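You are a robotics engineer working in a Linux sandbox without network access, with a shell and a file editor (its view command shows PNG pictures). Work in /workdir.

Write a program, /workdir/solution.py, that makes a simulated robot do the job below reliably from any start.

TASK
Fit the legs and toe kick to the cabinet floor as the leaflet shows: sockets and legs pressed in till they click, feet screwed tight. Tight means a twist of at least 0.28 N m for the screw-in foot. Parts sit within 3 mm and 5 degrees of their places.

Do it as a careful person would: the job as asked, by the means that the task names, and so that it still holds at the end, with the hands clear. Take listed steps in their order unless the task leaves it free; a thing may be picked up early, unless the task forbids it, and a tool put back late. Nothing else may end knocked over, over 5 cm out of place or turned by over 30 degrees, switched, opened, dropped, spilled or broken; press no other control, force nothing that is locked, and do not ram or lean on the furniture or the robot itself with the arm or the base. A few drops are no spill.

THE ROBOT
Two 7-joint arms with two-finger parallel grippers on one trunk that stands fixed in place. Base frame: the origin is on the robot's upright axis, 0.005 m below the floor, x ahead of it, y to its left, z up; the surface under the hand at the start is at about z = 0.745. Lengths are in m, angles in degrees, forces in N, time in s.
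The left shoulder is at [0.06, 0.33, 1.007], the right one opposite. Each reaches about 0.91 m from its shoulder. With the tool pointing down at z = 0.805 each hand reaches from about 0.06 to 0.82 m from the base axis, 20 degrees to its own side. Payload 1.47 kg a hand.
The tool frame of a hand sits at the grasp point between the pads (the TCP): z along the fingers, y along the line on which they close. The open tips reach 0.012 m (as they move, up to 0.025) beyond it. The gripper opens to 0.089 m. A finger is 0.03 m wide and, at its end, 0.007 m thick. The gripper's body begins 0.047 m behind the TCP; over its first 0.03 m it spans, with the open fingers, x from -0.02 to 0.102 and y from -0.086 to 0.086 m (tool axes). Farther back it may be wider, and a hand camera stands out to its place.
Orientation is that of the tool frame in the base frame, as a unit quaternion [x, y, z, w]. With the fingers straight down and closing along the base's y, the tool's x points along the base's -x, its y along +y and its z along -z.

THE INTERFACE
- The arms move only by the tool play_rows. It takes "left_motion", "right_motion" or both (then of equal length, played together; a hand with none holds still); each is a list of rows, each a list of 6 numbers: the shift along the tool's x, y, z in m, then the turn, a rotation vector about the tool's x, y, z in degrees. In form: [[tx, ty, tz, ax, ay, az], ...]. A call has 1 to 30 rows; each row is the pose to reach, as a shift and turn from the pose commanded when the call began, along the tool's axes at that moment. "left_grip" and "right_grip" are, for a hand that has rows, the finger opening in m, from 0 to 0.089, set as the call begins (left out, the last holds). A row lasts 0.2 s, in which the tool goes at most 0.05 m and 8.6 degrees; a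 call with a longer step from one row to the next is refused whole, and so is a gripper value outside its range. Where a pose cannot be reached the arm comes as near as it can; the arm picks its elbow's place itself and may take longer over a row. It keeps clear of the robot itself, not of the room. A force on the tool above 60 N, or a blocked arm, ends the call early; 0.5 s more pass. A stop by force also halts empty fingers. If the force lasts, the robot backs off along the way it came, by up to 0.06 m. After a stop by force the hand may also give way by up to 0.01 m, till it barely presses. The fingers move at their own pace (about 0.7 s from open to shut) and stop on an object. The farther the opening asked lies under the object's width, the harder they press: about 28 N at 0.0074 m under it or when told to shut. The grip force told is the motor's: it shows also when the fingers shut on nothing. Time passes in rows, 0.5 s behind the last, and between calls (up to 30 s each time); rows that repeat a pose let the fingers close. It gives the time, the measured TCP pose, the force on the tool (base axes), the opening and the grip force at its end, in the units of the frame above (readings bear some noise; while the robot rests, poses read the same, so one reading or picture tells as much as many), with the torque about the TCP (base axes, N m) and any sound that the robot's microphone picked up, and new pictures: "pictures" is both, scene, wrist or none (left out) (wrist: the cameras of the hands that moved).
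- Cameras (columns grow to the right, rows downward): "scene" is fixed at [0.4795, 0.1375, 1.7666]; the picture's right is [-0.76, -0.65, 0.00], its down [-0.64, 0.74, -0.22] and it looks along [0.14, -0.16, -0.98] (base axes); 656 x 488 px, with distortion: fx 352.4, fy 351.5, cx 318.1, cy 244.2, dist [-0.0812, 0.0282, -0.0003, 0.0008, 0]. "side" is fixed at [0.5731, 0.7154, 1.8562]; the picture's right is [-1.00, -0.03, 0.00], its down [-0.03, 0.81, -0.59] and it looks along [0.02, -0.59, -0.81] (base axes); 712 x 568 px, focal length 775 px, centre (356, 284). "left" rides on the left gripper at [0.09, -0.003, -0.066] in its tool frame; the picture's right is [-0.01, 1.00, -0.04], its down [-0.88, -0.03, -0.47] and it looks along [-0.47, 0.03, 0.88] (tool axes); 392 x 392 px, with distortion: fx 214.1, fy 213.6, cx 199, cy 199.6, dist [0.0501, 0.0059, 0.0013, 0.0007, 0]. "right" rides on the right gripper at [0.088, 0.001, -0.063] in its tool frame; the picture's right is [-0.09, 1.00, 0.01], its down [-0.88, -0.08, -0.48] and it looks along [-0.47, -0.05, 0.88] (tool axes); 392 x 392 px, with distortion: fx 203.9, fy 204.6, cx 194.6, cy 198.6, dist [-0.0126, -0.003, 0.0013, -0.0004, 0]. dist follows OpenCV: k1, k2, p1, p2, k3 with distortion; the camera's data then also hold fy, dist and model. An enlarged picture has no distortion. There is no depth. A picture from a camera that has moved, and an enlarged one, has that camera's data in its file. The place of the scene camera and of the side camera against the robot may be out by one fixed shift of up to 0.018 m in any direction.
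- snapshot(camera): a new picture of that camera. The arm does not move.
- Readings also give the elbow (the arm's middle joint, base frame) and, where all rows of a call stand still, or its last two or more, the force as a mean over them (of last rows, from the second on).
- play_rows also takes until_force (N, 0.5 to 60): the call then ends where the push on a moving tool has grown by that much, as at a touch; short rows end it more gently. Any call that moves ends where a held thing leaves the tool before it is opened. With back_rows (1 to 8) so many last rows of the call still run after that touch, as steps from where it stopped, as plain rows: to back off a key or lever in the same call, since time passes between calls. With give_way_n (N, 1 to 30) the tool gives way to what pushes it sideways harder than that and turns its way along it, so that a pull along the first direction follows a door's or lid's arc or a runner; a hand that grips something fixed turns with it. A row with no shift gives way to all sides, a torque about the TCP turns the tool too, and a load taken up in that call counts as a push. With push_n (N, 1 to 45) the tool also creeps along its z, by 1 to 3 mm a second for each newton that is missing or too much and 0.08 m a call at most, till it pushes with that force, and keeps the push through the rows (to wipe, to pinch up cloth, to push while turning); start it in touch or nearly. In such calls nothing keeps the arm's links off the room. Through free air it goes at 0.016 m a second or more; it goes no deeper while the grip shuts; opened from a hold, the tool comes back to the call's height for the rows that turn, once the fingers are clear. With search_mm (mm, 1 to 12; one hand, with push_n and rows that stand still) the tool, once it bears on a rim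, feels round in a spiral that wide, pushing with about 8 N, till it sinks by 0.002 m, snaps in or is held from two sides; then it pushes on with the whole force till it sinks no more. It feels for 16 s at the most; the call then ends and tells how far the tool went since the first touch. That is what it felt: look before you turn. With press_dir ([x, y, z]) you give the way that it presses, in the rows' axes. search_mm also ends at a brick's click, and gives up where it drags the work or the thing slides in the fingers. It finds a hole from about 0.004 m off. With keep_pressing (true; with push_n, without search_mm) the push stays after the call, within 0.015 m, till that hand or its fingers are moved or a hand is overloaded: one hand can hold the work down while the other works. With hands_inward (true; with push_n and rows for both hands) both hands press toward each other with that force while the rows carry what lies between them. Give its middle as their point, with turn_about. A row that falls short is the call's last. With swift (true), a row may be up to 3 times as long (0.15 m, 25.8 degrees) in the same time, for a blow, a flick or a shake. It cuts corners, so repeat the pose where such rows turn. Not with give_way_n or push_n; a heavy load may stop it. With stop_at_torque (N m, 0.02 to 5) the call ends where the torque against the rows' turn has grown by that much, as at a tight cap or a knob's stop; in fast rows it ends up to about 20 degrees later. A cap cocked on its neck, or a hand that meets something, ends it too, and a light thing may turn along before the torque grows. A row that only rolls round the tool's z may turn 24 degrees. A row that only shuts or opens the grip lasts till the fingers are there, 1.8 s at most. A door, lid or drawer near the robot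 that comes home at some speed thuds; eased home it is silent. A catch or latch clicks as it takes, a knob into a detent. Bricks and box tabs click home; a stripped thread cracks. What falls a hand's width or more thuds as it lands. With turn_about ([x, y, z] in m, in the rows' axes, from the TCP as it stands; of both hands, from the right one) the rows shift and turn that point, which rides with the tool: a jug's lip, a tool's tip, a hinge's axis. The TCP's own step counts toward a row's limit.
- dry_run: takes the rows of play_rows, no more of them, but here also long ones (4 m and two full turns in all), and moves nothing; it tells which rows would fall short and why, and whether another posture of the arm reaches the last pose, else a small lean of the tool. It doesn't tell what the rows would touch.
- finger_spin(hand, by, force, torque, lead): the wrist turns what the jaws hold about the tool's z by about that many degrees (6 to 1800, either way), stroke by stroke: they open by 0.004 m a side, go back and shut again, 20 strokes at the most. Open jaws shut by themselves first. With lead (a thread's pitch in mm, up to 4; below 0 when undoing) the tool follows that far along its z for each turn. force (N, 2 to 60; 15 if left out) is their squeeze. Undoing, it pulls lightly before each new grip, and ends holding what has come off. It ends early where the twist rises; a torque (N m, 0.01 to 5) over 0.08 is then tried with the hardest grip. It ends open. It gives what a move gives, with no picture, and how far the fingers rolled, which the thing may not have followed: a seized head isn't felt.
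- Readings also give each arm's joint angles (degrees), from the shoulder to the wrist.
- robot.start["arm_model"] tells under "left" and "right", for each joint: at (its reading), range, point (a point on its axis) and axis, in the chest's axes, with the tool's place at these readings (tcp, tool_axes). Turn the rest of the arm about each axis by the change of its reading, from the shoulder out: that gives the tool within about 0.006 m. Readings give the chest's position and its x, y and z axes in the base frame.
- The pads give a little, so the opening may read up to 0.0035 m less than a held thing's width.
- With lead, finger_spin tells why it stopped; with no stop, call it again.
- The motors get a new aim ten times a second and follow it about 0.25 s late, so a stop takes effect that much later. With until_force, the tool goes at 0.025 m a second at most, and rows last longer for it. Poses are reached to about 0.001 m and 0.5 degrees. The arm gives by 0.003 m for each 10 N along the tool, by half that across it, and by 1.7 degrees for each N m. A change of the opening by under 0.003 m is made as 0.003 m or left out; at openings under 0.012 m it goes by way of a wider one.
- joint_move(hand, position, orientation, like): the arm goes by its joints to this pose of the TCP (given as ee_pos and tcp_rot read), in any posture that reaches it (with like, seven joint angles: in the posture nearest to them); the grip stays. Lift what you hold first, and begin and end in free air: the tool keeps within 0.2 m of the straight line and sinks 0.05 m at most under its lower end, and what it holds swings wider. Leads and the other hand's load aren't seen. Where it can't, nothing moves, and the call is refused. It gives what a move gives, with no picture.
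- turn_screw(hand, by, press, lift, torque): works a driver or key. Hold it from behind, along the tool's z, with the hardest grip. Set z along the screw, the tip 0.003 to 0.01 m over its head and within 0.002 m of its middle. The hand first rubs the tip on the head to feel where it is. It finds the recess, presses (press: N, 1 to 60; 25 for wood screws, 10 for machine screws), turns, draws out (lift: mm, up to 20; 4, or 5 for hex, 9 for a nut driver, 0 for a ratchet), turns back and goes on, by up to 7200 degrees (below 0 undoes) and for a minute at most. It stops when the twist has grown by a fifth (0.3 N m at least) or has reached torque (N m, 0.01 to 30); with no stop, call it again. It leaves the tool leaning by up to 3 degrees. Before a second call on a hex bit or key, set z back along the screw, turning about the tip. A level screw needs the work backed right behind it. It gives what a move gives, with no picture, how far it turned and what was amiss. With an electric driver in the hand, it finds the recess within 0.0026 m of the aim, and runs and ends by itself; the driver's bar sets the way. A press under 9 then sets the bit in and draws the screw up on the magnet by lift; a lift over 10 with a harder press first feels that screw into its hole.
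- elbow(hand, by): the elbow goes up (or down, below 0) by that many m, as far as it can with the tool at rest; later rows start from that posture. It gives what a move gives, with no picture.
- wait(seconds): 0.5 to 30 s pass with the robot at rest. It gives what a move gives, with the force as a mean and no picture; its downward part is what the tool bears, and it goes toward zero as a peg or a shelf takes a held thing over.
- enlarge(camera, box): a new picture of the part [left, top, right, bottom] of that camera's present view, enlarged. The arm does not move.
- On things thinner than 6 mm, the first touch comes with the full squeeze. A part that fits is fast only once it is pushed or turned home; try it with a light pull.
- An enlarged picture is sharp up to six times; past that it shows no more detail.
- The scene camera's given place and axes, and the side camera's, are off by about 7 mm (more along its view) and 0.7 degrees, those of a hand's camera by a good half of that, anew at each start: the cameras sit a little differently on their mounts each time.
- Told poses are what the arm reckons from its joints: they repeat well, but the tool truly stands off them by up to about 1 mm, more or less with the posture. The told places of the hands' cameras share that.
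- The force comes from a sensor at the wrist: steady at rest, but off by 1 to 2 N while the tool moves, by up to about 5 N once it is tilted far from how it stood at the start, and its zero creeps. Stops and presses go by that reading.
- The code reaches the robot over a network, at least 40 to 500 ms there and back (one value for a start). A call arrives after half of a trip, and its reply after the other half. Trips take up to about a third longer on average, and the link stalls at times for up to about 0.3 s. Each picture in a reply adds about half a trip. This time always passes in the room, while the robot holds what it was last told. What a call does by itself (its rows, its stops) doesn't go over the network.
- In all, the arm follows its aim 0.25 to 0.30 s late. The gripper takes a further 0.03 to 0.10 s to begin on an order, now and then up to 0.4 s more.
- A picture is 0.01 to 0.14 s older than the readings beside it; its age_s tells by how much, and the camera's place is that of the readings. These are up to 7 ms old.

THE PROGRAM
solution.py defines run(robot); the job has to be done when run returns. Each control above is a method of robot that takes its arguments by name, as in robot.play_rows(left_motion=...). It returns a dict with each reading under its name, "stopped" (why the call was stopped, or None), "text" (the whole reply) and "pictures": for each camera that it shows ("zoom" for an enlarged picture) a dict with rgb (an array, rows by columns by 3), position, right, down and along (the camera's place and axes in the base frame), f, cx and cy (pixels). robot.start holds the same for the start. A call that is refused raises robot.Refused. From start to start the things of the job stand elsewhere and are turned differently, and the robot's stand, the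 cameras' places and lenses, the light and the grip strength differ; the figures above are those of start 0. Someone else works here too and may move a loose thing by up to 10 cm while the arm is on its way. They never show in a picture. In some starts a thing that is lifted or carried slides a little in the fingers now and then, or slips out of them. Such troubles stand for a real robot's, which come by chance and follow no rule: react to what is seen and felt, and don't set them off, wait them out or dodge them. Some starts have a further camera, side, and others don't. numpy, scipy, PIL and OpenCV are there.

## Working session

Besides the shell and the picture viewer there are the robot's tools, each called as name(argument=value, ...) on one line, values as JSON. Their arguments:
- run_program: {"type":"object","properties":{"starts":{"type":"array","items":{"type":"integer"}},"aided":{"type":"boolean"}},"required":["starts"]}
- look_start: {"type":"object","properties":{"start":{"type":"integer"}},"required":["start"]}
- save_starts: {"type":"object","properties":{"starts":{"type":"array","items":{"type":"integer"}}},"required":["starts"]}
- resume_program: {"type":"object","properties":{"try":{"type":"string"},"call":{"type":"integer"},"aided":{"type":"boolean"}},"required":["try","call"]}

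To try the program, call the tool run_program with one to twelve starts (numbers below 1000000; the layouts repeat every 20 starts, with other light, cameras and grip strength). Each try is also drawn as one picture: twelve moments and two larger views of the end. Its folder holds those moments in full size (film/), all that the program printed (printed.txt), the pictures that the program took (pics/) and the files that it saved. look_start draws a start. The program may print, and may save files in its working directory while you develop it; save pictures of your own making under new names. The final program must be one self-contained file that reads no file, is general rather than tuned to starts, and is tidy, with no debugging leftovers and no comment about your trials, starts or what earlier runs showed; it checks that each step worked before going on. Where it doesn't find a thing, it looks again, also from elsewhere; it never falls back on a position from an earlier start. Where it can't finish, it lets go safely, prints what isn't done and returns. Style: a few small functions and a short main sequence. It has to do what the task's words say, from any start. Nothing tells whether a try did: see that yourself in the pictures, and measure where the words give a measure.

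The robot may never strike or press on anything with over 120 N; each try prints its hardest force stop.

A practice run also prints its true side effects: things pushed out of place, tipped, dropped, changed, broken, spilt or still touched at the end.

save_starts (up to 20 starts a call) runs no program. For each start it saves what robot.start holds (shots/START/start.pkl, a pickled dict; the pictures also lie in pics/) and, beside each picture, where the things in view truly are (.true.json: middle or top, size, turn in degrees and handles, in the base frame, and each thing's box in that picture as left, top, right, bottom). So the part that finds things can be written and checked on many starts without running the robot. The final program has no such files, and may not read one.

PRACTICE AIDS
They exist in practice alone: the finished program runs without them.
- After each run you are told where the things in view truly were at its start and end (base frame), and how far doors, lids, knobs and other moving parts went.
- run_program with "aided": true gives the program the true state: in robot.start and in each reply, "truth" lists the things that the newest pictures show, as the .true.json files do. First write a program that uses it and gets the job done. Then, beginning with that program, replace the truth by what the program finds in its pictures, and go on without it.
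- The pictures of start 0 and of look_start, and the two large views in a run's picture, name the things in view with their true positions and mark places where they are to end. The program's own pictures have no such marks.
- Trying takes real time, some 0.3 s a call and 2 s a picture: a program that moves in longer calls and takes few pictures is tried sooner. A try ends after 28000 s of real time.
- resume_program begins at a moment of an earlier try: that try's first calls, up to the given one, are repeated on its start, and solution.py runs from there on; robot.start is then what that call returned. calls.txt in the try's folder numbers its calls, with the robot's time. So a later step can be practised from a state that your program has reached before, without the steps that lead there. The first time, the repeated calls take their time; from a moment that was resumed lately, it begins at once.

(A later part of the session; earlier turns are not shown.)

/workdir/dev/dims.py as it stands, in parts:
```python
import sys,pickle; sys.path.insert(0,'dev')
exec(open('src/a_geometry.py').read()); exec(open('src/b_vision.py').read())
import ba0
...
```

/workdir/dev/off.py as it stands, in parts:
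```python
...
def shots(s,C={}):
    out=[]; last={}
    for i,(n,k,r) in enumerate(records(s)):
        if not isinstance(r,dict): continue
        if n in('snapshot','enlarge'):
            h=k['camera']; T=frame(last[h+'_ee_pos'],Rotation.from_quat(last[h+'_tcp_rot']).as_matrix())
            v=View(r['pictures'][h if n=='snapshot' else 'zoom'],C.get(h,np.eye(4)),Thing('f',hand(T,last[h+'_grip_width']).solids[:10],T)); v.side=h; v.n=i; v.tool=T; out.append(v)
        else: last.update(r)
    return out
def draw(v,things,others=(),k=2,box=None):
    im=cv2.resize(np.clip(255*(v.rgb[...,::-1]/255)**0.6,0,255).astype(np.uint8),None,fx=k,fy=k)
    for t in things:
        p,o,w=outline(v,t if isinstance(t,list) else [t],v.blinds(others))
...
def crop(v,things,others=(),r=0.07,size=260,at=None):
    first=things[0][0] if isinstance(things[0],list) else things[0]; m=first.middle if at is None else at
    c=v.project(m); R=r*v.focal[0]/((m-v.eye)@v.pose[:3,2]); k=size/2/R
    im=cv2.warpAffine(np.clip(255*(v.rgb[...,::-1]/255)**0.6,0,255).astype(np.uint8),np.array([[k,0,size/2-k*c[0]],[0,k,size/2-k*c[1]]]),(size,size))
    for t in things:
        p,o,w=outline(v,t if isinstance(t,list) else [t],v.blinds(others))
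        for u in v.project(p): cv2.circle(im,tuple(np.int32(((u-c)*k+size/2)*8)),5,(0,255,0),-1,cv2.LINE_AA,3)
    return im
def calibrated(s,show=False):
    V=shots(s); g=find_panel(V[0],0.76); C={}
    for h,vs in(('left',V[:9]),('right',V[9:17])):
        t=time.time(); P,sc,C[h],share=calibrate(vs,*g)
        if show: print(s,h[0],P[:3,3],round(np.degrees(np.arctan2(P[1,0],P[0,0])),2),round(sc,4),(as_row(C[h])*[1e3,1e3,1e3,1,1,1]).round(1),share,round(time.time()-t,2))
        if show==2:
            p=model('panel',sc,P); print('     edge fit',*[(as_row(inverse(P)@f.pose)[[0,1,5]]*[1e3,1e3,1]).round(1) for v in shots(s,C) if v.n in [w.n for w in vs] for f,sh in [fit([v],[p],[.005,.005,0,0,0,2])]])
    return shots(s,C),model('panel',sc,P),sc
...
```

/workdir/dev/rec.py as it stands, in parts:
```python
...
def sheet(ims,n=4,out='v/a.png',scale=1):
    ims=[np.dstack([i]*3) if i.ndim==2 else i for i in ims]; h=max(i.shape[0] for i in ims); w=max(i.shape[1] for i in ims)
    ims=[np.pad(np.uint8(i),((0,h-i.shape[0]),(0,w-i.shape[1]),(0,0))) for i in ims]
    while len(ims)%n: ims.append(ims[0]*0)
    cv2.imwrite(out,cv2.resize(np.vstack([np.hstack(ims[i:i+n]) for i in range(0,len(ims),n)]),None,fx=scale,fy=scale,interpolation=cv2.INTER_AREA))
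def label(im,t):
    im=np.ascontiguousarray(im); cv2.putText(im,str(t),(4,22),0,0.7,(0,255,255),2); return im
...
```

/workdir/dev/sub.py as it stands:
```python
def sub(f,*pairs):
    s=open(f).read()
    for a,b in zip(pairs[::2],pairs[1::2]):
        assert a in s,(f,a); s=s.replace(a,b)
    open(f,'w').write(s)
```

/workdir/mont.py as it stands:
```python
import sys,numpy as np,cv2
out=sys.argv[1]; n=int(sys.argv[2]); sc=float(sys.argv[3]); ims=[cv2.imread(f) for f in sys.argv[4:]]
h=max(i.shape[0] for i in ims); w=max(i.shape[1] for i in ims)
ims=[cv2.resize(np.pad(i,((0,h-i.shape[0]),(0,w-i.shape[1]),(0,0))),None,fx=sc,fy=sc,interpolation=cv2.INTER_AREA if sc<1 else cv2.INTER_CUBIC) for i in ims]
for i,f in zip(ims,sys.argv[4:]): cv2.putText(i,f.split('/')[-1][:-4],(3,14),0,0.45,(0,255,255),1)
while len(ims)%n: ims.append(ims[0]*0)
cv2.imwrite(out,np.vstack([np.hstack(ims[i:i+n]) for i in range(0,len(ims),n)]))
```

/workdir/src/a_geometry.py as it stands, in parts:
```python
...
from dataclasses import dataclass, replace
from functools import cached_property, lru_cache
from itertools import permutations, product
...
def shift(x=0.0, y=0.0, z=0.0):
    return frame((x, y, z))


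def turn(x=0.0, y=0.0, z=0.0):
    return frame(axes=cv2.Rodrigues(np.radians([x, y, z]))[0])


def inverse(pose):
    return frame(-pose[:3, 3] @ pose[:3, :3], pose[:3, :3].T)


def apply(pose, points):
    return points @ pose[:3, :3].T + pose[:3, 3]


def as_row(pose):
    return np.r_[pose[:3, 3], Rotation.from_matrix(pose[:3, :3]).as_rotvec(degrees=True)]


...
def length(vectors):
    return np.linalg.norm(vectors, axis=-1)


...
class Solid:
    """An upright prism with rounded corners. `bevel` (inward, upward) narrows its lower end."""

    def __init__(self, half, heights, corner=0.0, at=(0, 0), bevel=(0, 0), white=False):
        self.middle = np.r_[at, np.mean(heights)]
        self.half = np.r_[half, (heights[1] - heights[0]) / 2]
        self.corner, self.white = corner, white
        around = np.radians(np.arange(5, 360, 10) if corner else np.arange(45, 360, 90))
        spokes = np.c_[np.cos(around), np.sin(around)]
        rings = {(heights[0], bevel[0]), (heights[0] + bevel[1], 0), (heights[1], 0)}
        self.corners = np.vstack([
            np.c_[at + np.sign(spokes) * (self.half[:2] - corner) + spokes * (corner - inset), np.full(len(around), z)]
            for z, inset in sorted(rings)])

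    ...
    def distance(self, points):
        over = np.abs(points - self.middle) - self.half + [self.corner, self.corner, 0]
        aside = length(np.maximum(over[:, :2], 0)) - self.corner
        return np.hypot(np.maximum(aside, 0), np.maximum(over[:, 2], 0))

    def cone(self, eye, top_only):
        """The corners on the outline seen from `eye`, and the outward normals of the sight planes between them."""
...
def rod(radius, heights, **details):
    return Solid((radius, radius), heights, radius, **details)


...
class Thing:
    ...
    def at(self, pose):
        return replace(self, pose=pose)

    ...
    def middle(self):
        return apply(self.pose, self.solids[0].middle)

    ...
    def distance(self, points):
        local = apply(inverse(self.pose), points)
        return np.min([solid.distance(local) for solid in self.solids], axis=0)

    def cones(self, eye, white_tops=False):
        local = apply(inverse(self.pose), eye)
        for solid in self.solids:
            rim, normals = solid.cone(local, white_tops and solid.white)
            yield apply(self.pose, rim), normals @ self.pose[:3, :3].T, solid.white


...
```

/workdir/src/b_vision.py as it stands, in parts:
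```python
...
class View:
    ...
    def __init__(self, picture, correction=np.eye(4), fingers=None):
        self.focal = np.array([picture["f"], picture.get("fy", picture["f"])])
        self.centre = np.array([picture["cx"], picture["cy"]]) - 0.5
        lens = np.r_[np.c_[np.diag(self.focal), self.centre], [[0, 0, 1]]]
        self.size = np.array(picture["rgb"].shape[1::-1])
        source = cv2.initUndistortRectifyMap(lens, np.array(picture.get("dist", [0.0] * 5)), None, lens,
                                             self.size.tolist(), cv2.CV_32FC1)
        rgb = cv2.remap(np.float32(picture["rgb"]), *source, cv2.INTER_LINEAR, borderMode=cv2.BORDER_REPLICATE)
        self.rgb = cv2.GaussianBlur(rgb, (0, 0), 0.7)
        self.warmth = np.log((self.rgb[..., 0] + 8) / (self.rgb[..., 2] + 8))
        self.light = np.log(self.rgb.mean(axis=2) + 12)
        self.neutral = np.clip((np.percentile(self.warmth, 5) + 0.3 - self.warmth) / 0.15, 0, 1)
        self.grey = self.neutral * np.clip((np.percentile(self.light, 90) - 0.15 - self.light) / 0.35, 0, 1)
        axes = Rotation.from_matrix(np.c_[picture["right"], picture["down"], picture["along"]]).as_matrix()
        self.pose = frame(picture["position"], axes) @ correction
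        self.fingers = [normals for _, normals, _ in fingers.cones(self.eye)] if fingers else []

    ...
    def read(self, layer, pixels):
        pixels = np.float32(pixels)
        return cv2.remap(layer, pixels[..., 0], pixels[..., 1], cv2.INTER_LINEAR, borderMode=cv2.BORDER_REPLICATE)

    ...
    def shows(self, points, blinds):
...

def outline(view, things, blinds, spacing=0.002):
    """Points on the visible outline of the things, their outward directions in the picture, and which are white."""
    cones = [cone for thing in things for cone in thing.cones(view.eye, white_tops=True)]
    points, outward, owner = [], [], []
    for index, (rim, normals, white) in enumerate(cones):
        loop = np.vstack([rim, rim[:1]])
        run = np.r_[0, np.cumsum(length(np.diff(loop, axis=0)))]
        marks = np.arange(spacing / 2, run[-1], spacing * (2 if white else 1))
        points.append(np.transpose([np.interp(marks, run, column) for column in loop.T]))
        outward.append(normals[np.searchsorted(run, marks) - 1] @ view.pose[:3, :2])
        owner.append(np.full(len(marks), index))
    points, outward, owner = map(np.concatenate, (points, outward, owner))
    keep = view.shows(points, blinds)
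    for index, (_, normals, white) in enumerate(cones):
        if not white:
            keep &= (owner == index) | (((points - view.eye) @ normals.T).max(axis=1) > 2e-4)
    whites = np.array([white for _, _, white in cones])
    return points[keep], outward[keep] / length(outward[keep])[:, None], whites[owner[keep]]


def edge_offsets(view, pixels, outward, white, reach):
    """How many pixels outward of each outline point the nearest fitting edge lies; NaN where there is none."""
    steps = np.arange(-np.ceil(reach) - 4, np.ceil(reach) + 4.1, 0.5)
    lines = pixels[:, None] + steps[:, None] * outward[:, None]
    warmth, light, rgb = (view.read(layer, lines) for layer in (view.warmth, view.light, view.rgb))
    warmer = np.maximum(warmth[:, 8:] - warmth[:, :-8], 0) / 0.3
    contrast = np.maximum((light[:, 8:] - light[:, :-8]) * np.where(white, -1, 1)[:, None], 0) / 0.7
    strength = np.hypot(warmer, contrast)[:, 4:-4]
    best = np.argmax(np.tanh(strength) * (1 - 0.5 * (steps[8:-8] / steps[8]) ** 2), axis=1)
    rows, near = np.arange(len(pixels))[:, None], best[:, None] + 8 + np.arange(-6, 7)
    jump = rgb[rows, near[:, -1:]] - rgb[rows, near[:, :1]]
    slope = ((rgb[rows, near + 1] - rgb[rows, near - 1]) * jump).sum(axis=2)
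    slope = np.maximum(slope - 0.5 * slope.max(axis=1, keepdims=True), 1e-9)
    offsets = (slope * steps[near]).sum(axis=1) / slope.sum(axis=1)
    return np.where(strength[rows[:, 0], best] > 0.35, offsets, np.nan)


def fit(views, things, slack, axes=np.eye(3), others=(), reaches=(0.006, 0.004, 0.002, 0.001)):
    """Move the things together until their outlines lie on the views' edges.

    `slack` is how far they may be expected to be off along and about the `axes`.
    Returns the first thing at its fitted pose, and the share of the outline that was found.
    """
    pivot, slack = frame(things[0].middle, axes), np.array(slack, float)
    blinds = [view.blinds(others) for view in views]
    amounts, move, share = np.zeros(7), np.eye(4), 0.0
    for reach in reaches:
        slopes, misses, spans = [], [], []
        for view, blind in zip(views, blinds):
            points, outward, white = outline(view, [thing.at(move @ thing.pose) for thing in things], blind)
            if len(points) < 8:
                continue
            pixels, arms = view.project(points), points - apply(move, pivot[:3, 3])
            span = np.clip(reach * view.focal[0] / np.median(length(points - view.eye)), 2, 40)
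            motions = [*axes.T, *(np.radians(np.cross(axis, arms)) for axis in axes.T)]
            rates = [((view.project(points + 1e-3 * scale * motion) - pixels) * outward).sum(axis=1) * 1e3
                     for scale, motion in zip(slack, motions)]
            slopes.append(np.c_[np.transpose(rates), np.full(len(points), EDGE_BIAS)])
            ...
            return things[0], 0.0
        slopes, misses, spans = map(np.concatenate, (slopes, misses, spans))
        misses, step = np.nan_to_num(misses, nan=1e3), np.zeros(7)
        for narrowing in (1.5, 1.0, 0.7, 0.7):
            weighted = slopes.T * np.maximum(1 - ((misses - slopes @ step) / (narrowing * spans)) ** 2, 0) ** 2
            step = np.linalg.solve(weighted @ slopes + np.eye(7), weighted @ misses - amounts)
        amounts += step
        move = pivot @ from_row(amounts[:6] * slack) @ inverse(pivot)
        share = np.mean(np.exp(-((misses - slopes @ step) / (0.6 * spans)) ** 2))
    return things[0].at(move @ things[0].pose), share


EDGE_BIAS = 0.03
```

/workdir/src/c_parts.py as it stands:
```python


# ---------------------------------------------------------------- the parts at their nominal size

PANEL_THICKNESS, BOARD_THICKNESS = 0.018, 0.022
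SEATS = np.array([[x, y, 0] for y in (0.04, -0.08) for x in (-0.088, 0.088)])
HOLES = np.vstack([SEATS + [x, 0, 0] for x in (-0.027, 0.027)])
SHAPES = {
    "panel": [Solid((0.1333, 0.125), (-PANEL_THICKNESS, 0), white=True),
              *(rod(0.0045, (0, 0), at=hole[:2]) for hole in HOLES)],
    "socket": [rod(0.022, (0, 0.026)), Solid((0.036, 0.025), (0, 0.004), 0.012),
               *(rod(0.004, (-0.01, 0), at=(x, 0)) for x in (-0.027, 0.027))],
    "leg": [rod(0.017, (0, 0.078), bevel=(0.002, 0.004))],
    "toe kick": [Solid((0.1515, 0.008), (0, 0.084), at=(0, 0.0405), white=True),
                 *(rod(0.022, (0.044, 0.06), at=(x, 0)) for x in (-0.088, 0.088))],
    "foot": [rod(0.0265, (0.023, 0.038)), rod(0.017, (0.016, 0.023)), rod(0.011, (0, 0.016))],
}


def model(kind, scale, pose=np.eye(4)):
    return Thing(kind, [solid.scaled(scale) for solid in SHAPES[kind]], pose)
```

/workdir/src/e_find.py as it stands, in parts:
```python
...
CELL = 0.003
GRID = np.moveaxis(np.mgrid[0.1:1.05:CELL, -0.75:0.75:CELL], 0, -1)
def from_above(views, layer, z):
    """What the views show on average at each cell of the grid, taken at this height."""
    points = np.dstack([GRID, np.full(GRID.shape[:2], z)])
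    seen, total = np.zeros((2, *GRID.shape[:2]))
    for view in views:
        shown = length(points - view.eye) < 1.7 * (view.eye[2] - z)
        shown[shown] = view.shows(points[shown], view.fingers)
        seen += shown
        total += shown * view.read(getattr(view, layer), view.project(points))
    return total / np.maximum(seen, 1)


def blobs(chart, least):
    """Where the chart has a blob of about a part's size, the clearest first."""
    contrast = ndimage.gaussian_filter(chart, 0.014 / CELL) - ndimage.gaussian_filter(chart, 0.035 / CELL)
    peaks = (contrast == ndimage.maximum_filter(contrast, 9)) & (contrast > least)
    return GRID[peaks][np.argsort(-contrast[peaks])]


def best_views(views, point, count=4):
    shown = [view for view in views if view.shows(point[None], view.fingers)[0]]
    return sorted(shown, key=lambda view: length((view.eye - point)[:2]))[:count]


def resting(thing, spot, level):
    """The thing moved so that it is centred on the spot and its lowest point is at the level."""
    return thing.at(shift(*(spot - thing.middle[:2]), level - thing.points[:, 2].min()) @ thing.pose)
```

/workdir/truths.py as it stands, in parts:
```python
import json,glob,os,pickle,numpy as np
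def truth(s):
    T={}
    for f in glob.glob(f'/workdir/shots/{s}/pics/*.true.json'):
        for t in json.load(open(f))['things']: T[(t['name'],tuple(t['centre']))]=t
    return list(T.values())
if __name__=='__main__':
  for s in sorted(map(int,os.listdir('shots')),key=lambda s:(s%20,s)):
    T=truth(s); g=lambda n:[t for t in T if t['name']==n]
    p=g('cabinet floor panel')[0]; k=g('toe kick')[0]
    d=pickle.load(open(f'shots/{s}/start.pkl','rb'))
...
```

View /workdir/v/a.png

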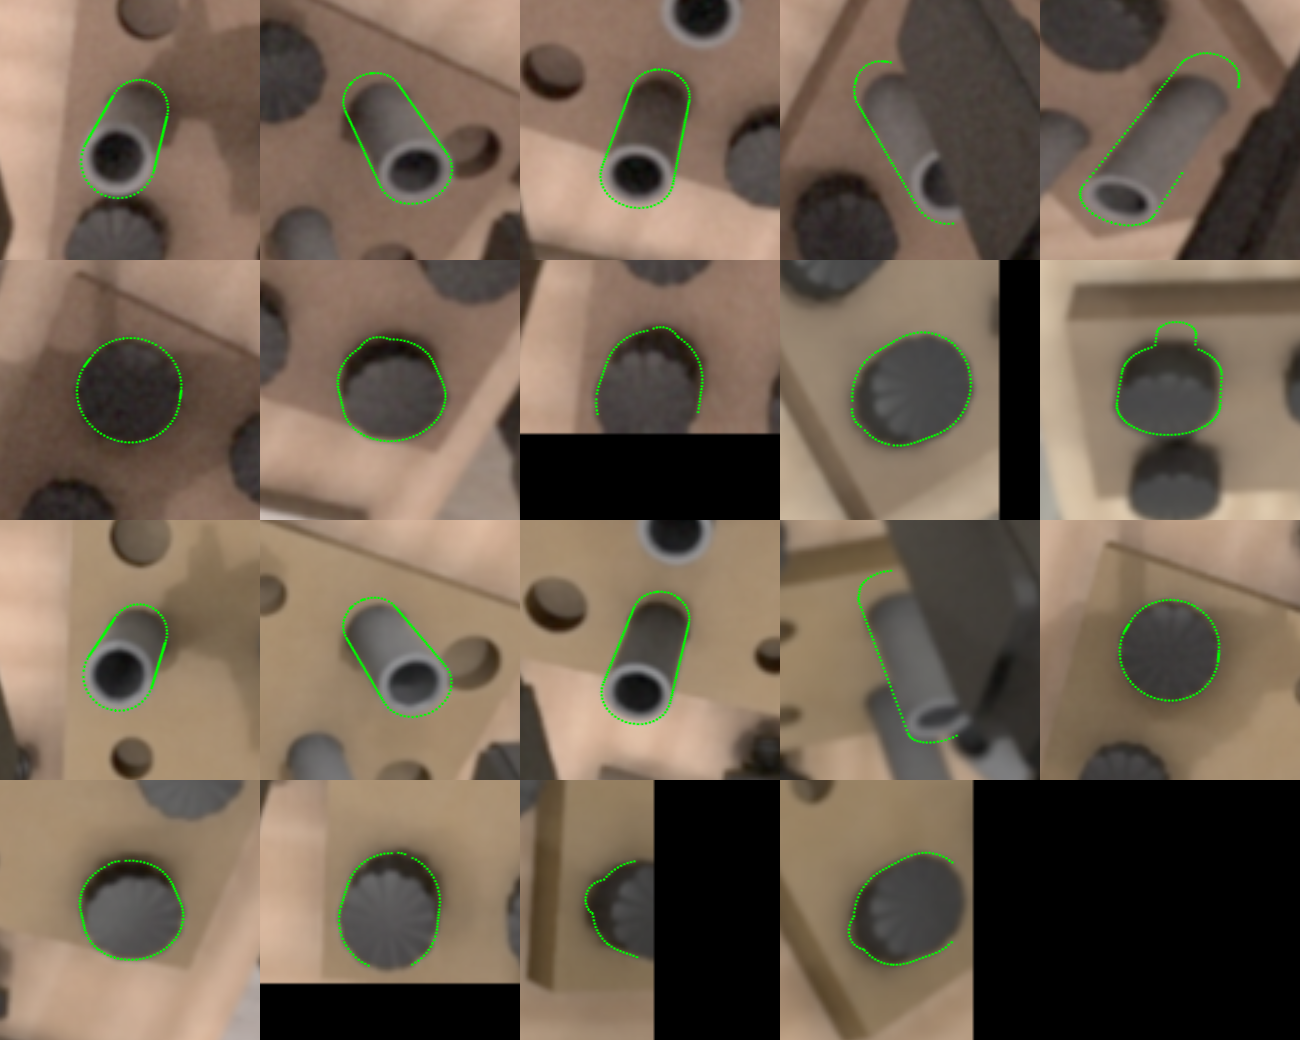

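```bash
cd /workdir && python3 - <<'E'
import sys; sys.path.insert(0,'dev')
from sub import sub
sub('src/a_geometry.py','normals @ self.pose[:3, :3].T, solid.white','normals @ self.pose[:3, :3].T, solid',
'''    """An upright prism with rounded corners. `bevel` (inward, upward) narrows its lower end."""''','''    """An upright prism with rounded corners. `bevel` (inward, upward) narrows its lower end.

    One without height is a dark mark on an upper face.
    """''',
'self.corner, self.white = corner, white','self.corner, self.white, self.mark = corner, white, heights[0] == heights[1]')
s=open('src/b_vision.py').read()
a,b=s.index('def outline'),s.index('def edge_offsets')
s=s[:a]+'''def outline(view, things, blinds, above=0.0):
    """Points on the visible outline of the things, their outward directions in the picture, and which are white."""
    cones = [(*cone, thing) for thing in things for cone in thing.cones(view.eye, white_tops=True)
             if not cone[2].mark or (view.eye - cone[0][0]) @ thing.pose[:3, 2] > 0.3 * length(view.eye - cone[0][0])]
    points, outward, owner = [], [], []
    for index, (rim, normals, solid, _) in enumerate(cones):
        loop = np.vstack([rim, rim[:1]])
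        run = np.r_[0, np.cumsum(length(np.diff(loop, axis=0)))]
        ticks = np.arange(0.001, run[-1], 0.004 if solid.white else 0.002)
        points.append(np.transpose([np.interp(ticks, run, column) for column in loop.T]))
        outward.append(normals[np.searchsorted(run, ticks) - 1] @ view.pose[:3, :2])
        owner.append(np.full(len(ticks), index))
    points, outward, owner = map(np.concatenate, (points, outward, owner))
    keep = view.shows(points, blinds) & (points[:, 2] > above)
    for index, (_, normals, solid, thing) in enumerate(cones):
        if not (solid.white or solid.mark):
            spared = np.array([cone[2].mark and cone[3] is thing for cone in cones])[owner] | (owner == index)
            keep &= spared | (((points - view.eye) @ normals.T).max(axis=1) > 2e-4)
    white = np.array([cone[2].white for cone in cones])[owner]
    return points[keep], outward[keep] / length(outward[keep])[:, None], white[keep]


'''+s[b:]
s=s.replace('others=(), reaches=','others=(), above=0.0, reaches=').replace('for thing in things], blind)','for thing in things], blind, above)')
s=s.replace('share = np.mean(np.exp(-((misses - slopes @ step) / (0.6 * spans)) ** 2))','share = np.exp(-((misses - slopes @ step) / (0.6 * spans)) ** 2).sum() / (len(spans) + 10)')
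s=s.replace('\n\n\nEDGE_BIAS = 0.03\n','\n').replace('pictures\n\nclass View','pictures\n\nEDGE_BIAS = 0.03  # slack, in pixels, for blur that moves all edges in or out alike\n\n\nclass View')
open('src/b_vision.py','w').write(s)
sub('src/c_parts.py','bevel=(0.002, 0.004))]','bevel=(0.002, 0.004)), rod(0.0115, (0.078, 0.078))]','''

def model(''','''# The ways to lie loose: kind, tilt, headings, and by how much it must fit better to be believed.
RESTS = [("socket", 0, range(0, 180, 30), 0), ("socket", 25, range(0, 360, 30), 0.03),
         ("socket", 97, range(0, 360, 30), 0.06), ("socket", 180, range(0, 180, 30), 0.06),
         ("leg", 0, [0], 0), ("leg", 90, range(0, 360, 30), 0), ("leg", 180, [0], 0.03),
         ("foot", 0, [0], 0), ("foot", 54, range(0, 360, 45), 0.06), ("foot", 180, [0], 0.08)]


def model(''')
s=open('src/e_find.py').read()
s=s.replace('return total / np.maximum(seen, 1)','return np.where(seen, total / np.maximum(seen, 1), 1)')
s+='''

def find_toe_kick(views, scale, table):
    """The toe kick, found by its pair of dark rings, or None."""
    level, matches = table + BOARD_THICKNESS * scale, [(0.35, None)]
    for first, second in permutations(blobs(from_above(views, "grey", level + 0.052 * scale), 0.08), 2):
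        if abs(length(second - first) - 2 * SEATS[1, 0] * scale) < 0.02:
            pose = shift(*(first + second) / 2, level) @ turn(z=np.degrees(np.arctan2(*(second - first)[::-1])))
            matches.append(fit(best_views(views, pose[:3, 3]), [model("toe kick", scale, pose)],
                               [0.01, 0.01, 0.001, 0, 0, 5], reaches=(0.02, 0.012, 0.006, 0.003))[::-1])
    print(len(matches), sorted(round(m[0],2) for m in matches)[-3:], end=' ')
    return max(matches, key=itemgetter(0))[1]


def identify(views, spot, scale, level, others):
    """How well the best fitting small part fits at this spot, and that part."""
    views, matches = best_views(views, np.r_[spot, level + 0.03]), []
    for kind, tilt, headings, doubt in RESTS:
        adjust = partial(fit, views, others=others, above=0 if tilt else level + BOARD_THICKNESS * scale - 0.003)
        guesses = [resting(model(kind, scale, turn(z=heading) @ turn(x=tilt)), spot, level + 0.005) for heading in headings]
        part, _ = max((adjust([guess], [0.01, 0.01, 0.003, 0, 0, 15], reaches=(0.013, 0.008, 0.005)) for guess in guesses),
                      key=itemgetter(1))
        part, share = adjust([part], [0.01, 0.01, 0.003, 2, 2, 15], reaches=(0.008, 0.005, 0.003, 0.002))
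        matches.append((share - doubt, part))
    return max(matches, key=itemgetter(0))


def sheets(views, panel):
    """The cells with something wide that is neither wood nor the panel: the leaflet, and the floor."""
    neutral = ndimage.gaussian_filter(from_above(views, "neutral", panel.pose[2, 3]), 2) > 0.4
    cells = np.c_[GRID.reshape(-1, 2), np.full(neutral.size, panel.pose[2, 3])]
    neutral &= panel.distance(cells).reshape(neutral.shape) > 0.01
    return cv2.morphologyEx(np.uint8(neutral), cv2.MORPH_OPEN, disc(0.05)) > 0


def disc(radius):
    return cv2.getStructuringElement(cv2.MORPH_ELLIPSE, (2 * round(radius / CELL) + 1,) * 2)


def cell_of(points):
    cells = np.clip(np.rint((points[..., :2] - GRID[0, 0]) / CELL).astype(int), 0, np.array(GRID.shape[:2]) - 1)
    return cells[..., 0], cells[..., 1]
'''
open('src/e_find.py','w').write(s)
sub('src/a_geometry.py','cached_property, lru_cache','cached_property, lru_cache, partial')
E
cat > dev/t2.py <<'E'
from off import *
ims=[]
for s in map(int,sys.argv[1:]):
    V,p,sc=calibrated(s); table=p.pose[2,3]-0.018*sc; t0=time.time()
    T=[t for t in truth(s) if t['name'] in('leg socket','cabinet leg','screw-in foot')]
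    print('==',s,end=' '); K=find_toe_kick(V,sc,table); k=[t for t in truth(s) if t['name']=='toe kick'][0]
    if K: print('kick',((apply(K.pose,np.array([0,0.0132,0.042])*sc)-k['centre'])*1e3).round(),round(np.degrees(np.arctan2(K.pose[1,0],K.pose[0,0]))-k['yaw'],1))
    wide=cv2.dilate(np.uint8(sheets(V,p)),disc(0.01))
    S=[x for x in blobs(from_above(V,'grey',table+0.031*sc),0.15) if not wide[cell_of(x)] and K.distance(np.array([[*x,table+0.07]]))[0]>0.005]; F=[]; G={}
    for spot in S:
        sh,f=identify(V,spot,sc,table,[K]); t=min(T,key=lambda t:length(t['centre'][:2]-spot)); d=length(t['centre'][:2]-spot)
        if d>0.035: F.append(round(sh,2)); continue
        t['f']=1; n={'leg socket':'s','cabinet leg':'l','screw-in foot':'f'}[t['name']]; G.setdefault(n+str(round(t['tilt'])),[]).append('%.0f/%.0f/%.0f'%(sh*100,f.tilt-t['tilt'],(f.points[:,2].min()-table)*1e3))
        if n!=f.kind[0] or abs(f.tilt-t['tilt'])>6 or length(f.middle[:2]-t['centre'][:2])>0.012 or sh<0.5: ims+=[crop(v,[f],[K],size=200) for v in (best_views(V,f.middle)*4)[:4]]; G[n+str(round(t['tilt']))][-1]+='!'
    print('  ',' '.join(k+':'+','.join(v) for k,v in G.items()),'| miss',[t['name'] for t in T if 'f' not in t],'false',len(F),max(F+[0]),round(time.time()-t0),'s')
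if ims: sheet(ims,8,f'v/{sys.argv[1]}.png')
E
(python3 dev/t2.py 34 21 23 22 26 > /tmp/o1 & python3 dev/t2.py 29 31 33 36 20 > /tmp/o2; wait; cat /tmp/o1 /tmp/o2 | sed 's/np.float64//g'); python3 mont.py v/a.png 1 1 v/34.png v/29.png
```

```text
== 34 191 [(0.26), (0.34), 0.35] == 29 131 [(0.31), 0.35, (0.75)] kick [-1.  1.  0.] -0.3
   f0:89/2/-1,82/2/4,81/3/4 f54:75/-0/-3 s0:92/1/11,94/1/10,92/1/10 s25:75/-1/-2 l90:72/1/-2,71/0/-0 l0:57/1/1,59/1/3 | miss [] false 0 0 21 s
== 31 175 [(0.34), (0.34), 0.35] Traceback (most recent call last):
  File "/workdir/dev/t2.py", line 9, in <module>
    S=[x for x in blobs(from_above(V,'grey',table+0.031*sc),0.15) if not wide[cell_of(x)] and K.distance(np.array([[*x,table+0.07]]))[0]>0.005]; F=[]; G={}
                                                                                              ^^^^^^^^^^
AttributeError: 'NoneType' object has no attribute 'distance'
Traceback (most recent call last):
  File "/workdir/dev/t2.py", line 9, in <module>
    S=[x for x in blobs(from_above(V,'grey',table+0.031*sc),0.15) if not wide[cell_of(x)] and K.distance(np.array([[*x,table+0.07]]))[0]>0.005]; F=[]; G={}
                                                                                              ^^^^^^^^^^
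AttributeError: 'NoneType' object has no attribute 'distance'
[ WARN:0@0.005] global loadsave.cpp:275 findDecoder imread_('v/34.png'): can't open/read file: check file path/integrity
[ WARN:0@0.005] global loadsave.cpp:275 findDecoder imread_('v/29.png'): can't open/read file: check file path/integrity
Traceback (most recent call last):
  File "/workdir/mont.py", line 3, in <module>
    h=max(i.shape[0] for i in ims); w=max(i.shape[1] for i in ims)
  File "/workdir/mont.py", line 3, in <genexpr>
    h=max(i.shape[0] for i in ims); w=max(i.shape[1] for i in ims)
          ^^^^^^^
AttributeError: 'NoneType' object has no attribute 'shape'
```

View /workdir/v/a.png

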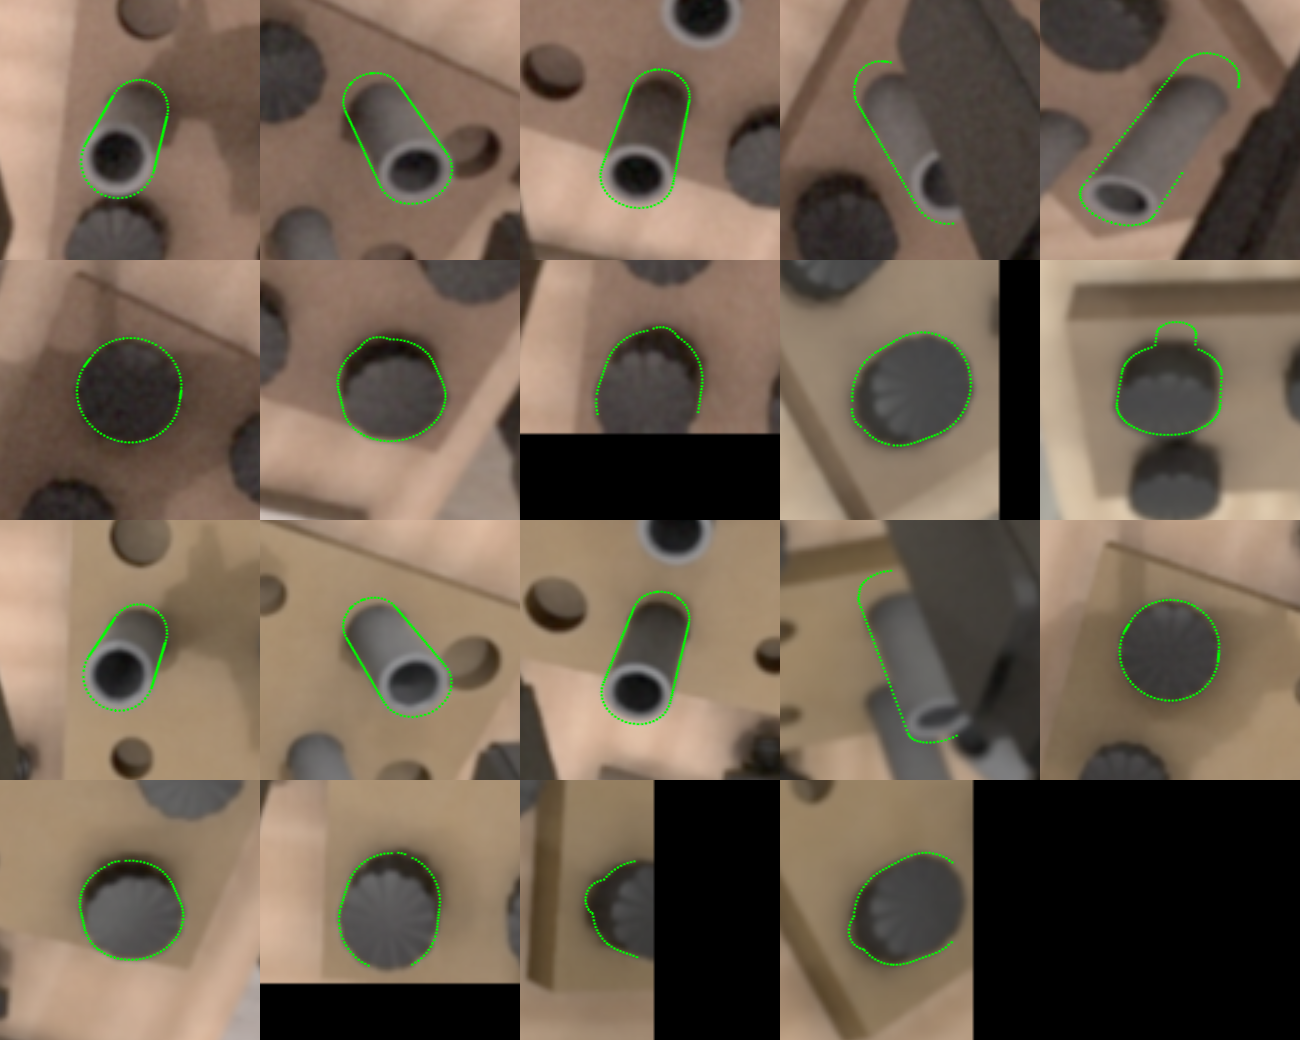

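```bash
cd /workdir && rm v/a.png; cat > dev/t3.py <<'E'
from off import *
ims=[]
for s in(34,31,23,20,36):
    V,p,sc=calibrated(s); table=p.pose[2,3]-0.018*sc
    for v in V: v.white=v.neutral-v.grey; v.black=np.clip((np.percentile(v.light,90)-0.7-v.light)/0.4,0,1)
    for lay,z in(('grey',0.074),('black',0.074),('white',0.106),('neutral',0.106)):
        ims.append(label(np.uint8(cv2.resize(from_above(V,lay,table+z*sc)[250:120:-1,340:170:-1]*255,None,fx=1.6,fy=1.6)),s))
sheet(ims,4)
E
python3 dev/t3.py
```

```text
(no output)
```

View /workdir/v/a.png

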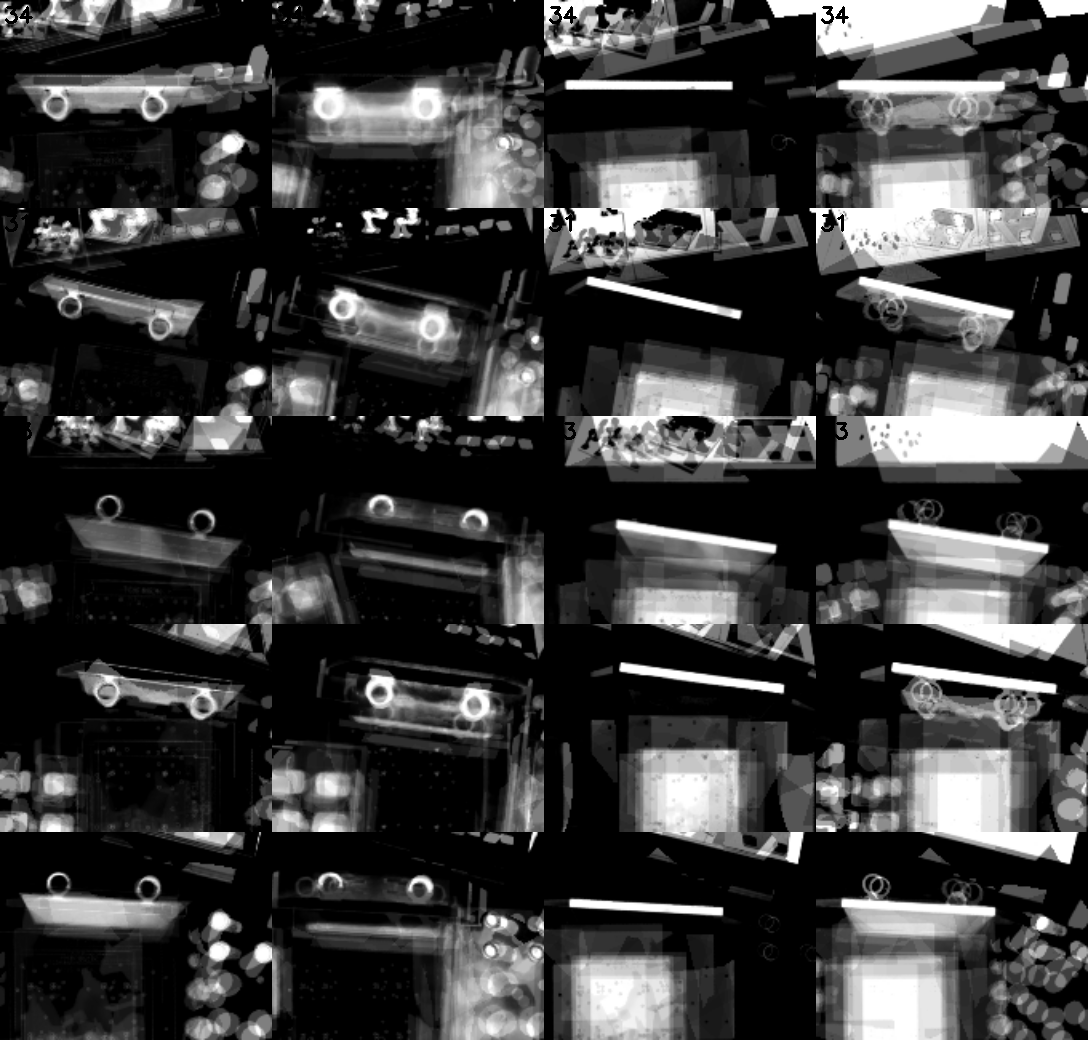

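```bash
cd /workdir && rm v/a.png; python3 - <<'E'
import sys; sys.path.insert(0,'dev')
from sub import sub
s=open('src/e_find.py').read()
a,b=s.index('def find_toe_kick'),s.index('def identify')
s=s[:a]+'''def find_white(views, thing, others=()):
    """Find the panel or the toe kick anywhere, at its present height, by its white top face."""
    board, matches = thing.solids[0], []
    chart = np.float32(from_above(views, "white", thing.middle[2] + board.half[2]))
    offsets = np.moveaxis(np.mgrid[-80:81, -80:81], 0, -1) * CELL
    for heading in range(0, 180, 2):
        beyond = (np.abs(offsets @ turn(z=heading)[:2, :2]) - board.half[:2]).max(axis=2)
        face, border = beyond < 0, np.abs(beyond - 0.01) < 0.01
        match = cv2.filter2D(chart, -1, face / face.sum() - border / border.sum())
        matches.append((match.max(), shift(*GRID.reshape(-1, 2)[match.argmax()], thing.middle[2]) @ turn(z=heading)))
    pose = max(matches, key=itemgetter(0))[1]
    guesses = [thing.at(pose @ turn(z=heading) @ shift(*-board.middle)) for heading in (0, 180)]
    return max((fit(best_views(views, pose[:3, 3]), [guess], [0.005, 0.005, 0.001, 0, 0, 2], others=others,
                    reaches=(0.008, 0.005, 0.003)) for guess in guesses), key=itemgetter(1))


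'''+s[b:]
open('src/e_find.py','w').write(s)
sub('src/b_vision.py','        axes = Rotation','        self.white = self.neutral - self.grey\n        axes = Rotation')
sub('dev/t2.py',"K=find_toe_kick(V,sc,table);","K,sh=find_white(V,model('toe kick',sc,shift(z=table+0.022*sc))); P,s2=find_white(V,p); print('%.2f panel %.2f'%(sh,s2),(as_row(inverse(p.pose)@P.pose)[[0,1,5]]*[1e3,1e3,1]).round(1),end=' ');")
E
(python3 dev/t2.py 34 21 23 22 26 > /tmp/o1 & python3 dev/t2.py 29 31 33 36 20 > /tmp/o2; wait; cat /tmp/o1 /tmp/o2 | sed 's/np.float64//g'); python3 mont.py v/a.png 1 1 v/34.png v/29.png
```

```text
== 34 0.83 panel 0.95 [-0.2  0.1  0. ] kick [-0. -1.  0.] -0.2
   f0:84/1/-1,77/1/5,76/0/6,80/1/5 s0:93/0/13,93/0/12,90/1/-1 s25:79/-0/-1 l90:71/1/-0,60/-90/5!,64/-1/-1 l0:54/1/3 | miss [] false 4 0.42 21 s
== 21 0.82 panel 0.97 [ 0.  -0.1 -0. ] kick [-1.  0. -1.] -0.4
   s0:77/1/10,92/1/11,91/1/11 f0:79/1/5,75/4/3,78/2/4,82/4/3 s12:65/2/-1 l90:83/-0/-0,74/1/-2,63/-1/-0 l0:64/1/2 | miss [] false 0 0 18 s
== 23 0.74 panel 0.92 [ 0.3  0.2 -0. ] kick [ 0. -2. -3.] 0.1
   f0:85/1/5,78/2/5,85/0/5,78/1/-0 s0:92/2/8,74/179/-16!,89/0/10,92/1/9 l90:67/0/-0,75/-0/-0 l0:57/1/2,68/1/3 | miss [] false 0 0 22 s
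== 22 0.79 panel 0.96 [-0.2 -0.1  0. ] kick [ 0.  0. -0.] -0.4
   f0:81/1/4,80/3/3,75/2/4 f54:67/1/-2 s0:89/1/11,89/1/11,84/0/10,85/1/9 l90:77/1/-1,79/-1/-0,78/0/-1,65/0/-1 | miss [] false 1 0.63 17 s
== 26 0.81 panel 0.96 [-0.1  0.1 -0. ] kick [ 0.  0. -1.] -0.5
   f0:78/1/5,86/2/5,79/1/5,81/0/5 s0:91/1/11,93/1/11,94/1/12,94/0/12 l90:73/-0/0,71/-0/-1,76/-0/0,69/0/0 | miss [] false 1 0.0 18 s
== 29 0.73 panel 0.91 [-0.5  0.3  0. ] kick [-1.  0. -0.] -0.3
   f0:89/2/-1,82/2/4,81/3/4 f54:75/-0/-3 s0:92/1/11,94/1/10,92/1/10 s25:75/-1/-2 l90:72/1/-2,71/0/-0 l0:57/1/1,59/1/3 | miss [] false 0 0 18 s
== 31 0.82 panel 0.96 [-0.3 -0.2  0. ] kick [ 0.  1. -1.] 0.1
   s0:90/1/13,83/1/12,85/2/-1,89/1/13 f0:89/1/-1,71/1/5,72/5/3,81/2/4 l90:77/-2/-1,72/1/-1 l0:63/1/3,64/0/3 | miss [] false 0 0 19 s
== 33 0.81 panel 0.93 [-0.  -0.4 -0. ] kick [ 1. -0. -2.] -0.0
   f0:87/2/-2,78/2/5,71/1/4,75/2/5 s0:94/0/13,94/1/12,90/2/12,89/0/-0 l0:66/1/3,64/0/3 l90:67/2/-2,73/-0/-1 | miss [] false 3 0.0 18 s
== 36 0.75 panel 0.96 [-0.1  0.1 -0. ] kick [ 1. -0. -2.] -0.3
   f0:82/1/-1,81/1/4,76/2/4,76/1/5 s0:87/1/10,92/1/10,88/1/10,92/2/10 l90:76/1/-1 l0:64/1/3,67/1/3,58/0/3 | miss [] false 4 0.41 22 s
== 20 0.75 panel 0.93 [ 0.7 -0.1 -0. ] kick [-1. -0. -0.] 0.3
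   f0:87/1/-0,77/3/5,78/2/5,77/1/5 s0:91/0/12,91/1/12,90/2/12,93/1/13 l90:66/1/-2 l0:63/0/3,62/0/-1,60/1/3 | miss [] false 1 0.0 19 s[ WARN:0@0.009] global loadsave.cpp:275 findDecoder imread_('v/29.png'): can't open/read file: check file path/integrity
Traceback (most recent call last):
  File "/workdir/mont.py", line 3, in <module>
    h=max(i.shape[0] for i in ims); w=max(i.shape[1] for i in ims)
  File "/workdir/mont.py", line 3, in <genexpr>
    h=max(i.shape[0] for i in ims); w=max(i.shape[1] for i in ims)
          ^^^^^^^
AttributeError: 'NoneType' object has no attribute 'shape'
```

View /workdir/v/a.png

```text
The path /workdir/v/a.png does not exist. Please provide a valid path.
```

View /workdir/v/34.png

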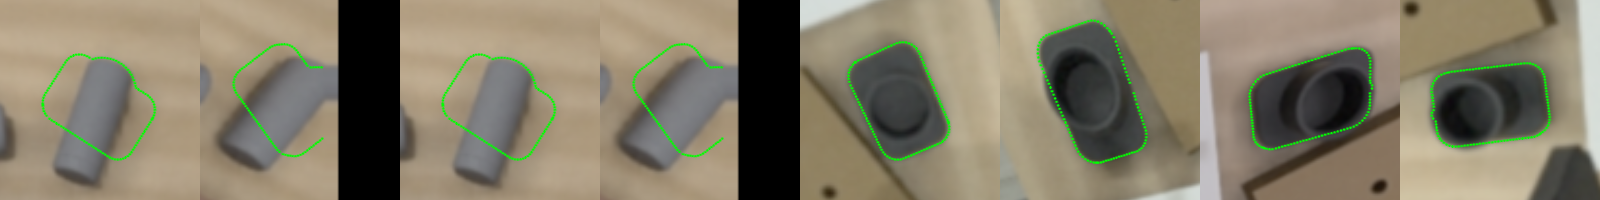

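```bash
cd /workdir && python3 mont.py v/a.png 4 0.8 runs/007_start0/lying*.png; python3 - <<'E'
from truths import truth
for t in truth(0):
    if t['name'] in('cabinet leg','toe kick') and (t['tilt']>1 or t['name']=='toe kick'): print(t)
print({t['name'] for s in range(20) for t in truth(s)})
print([t for s in range(20) for t in truth(s) if 'leaflet' in t['name']][:2])
E
```

```text
{'name': 'toe kick', 'centre': [0.723, -0.021, 0.81], 'size': [0.31, 0.072, 0.086], 'yaw': -98.0, 'tilt': 0, 'foot_top_z': [0.767, 0.853], 'box': [108, 293, 231, 341]}
{'name': 'cabinet leg', 'centre': [0.787, -0.348, 0.762], 'size': [0.035, 0.035, 0.08], 'yaw': -152.0, 'tilt': 90, 'foot_top_z': [0.738, 0.786], 'box': [4, 304, 46, 329]}
{'screw-in foot', 'leg socket parts board', 'cabinet floor panel', 'leg parts board', 'leg socket', 'toe kick parts board', 'toe kick', 'cabinet leg'}
[]
```

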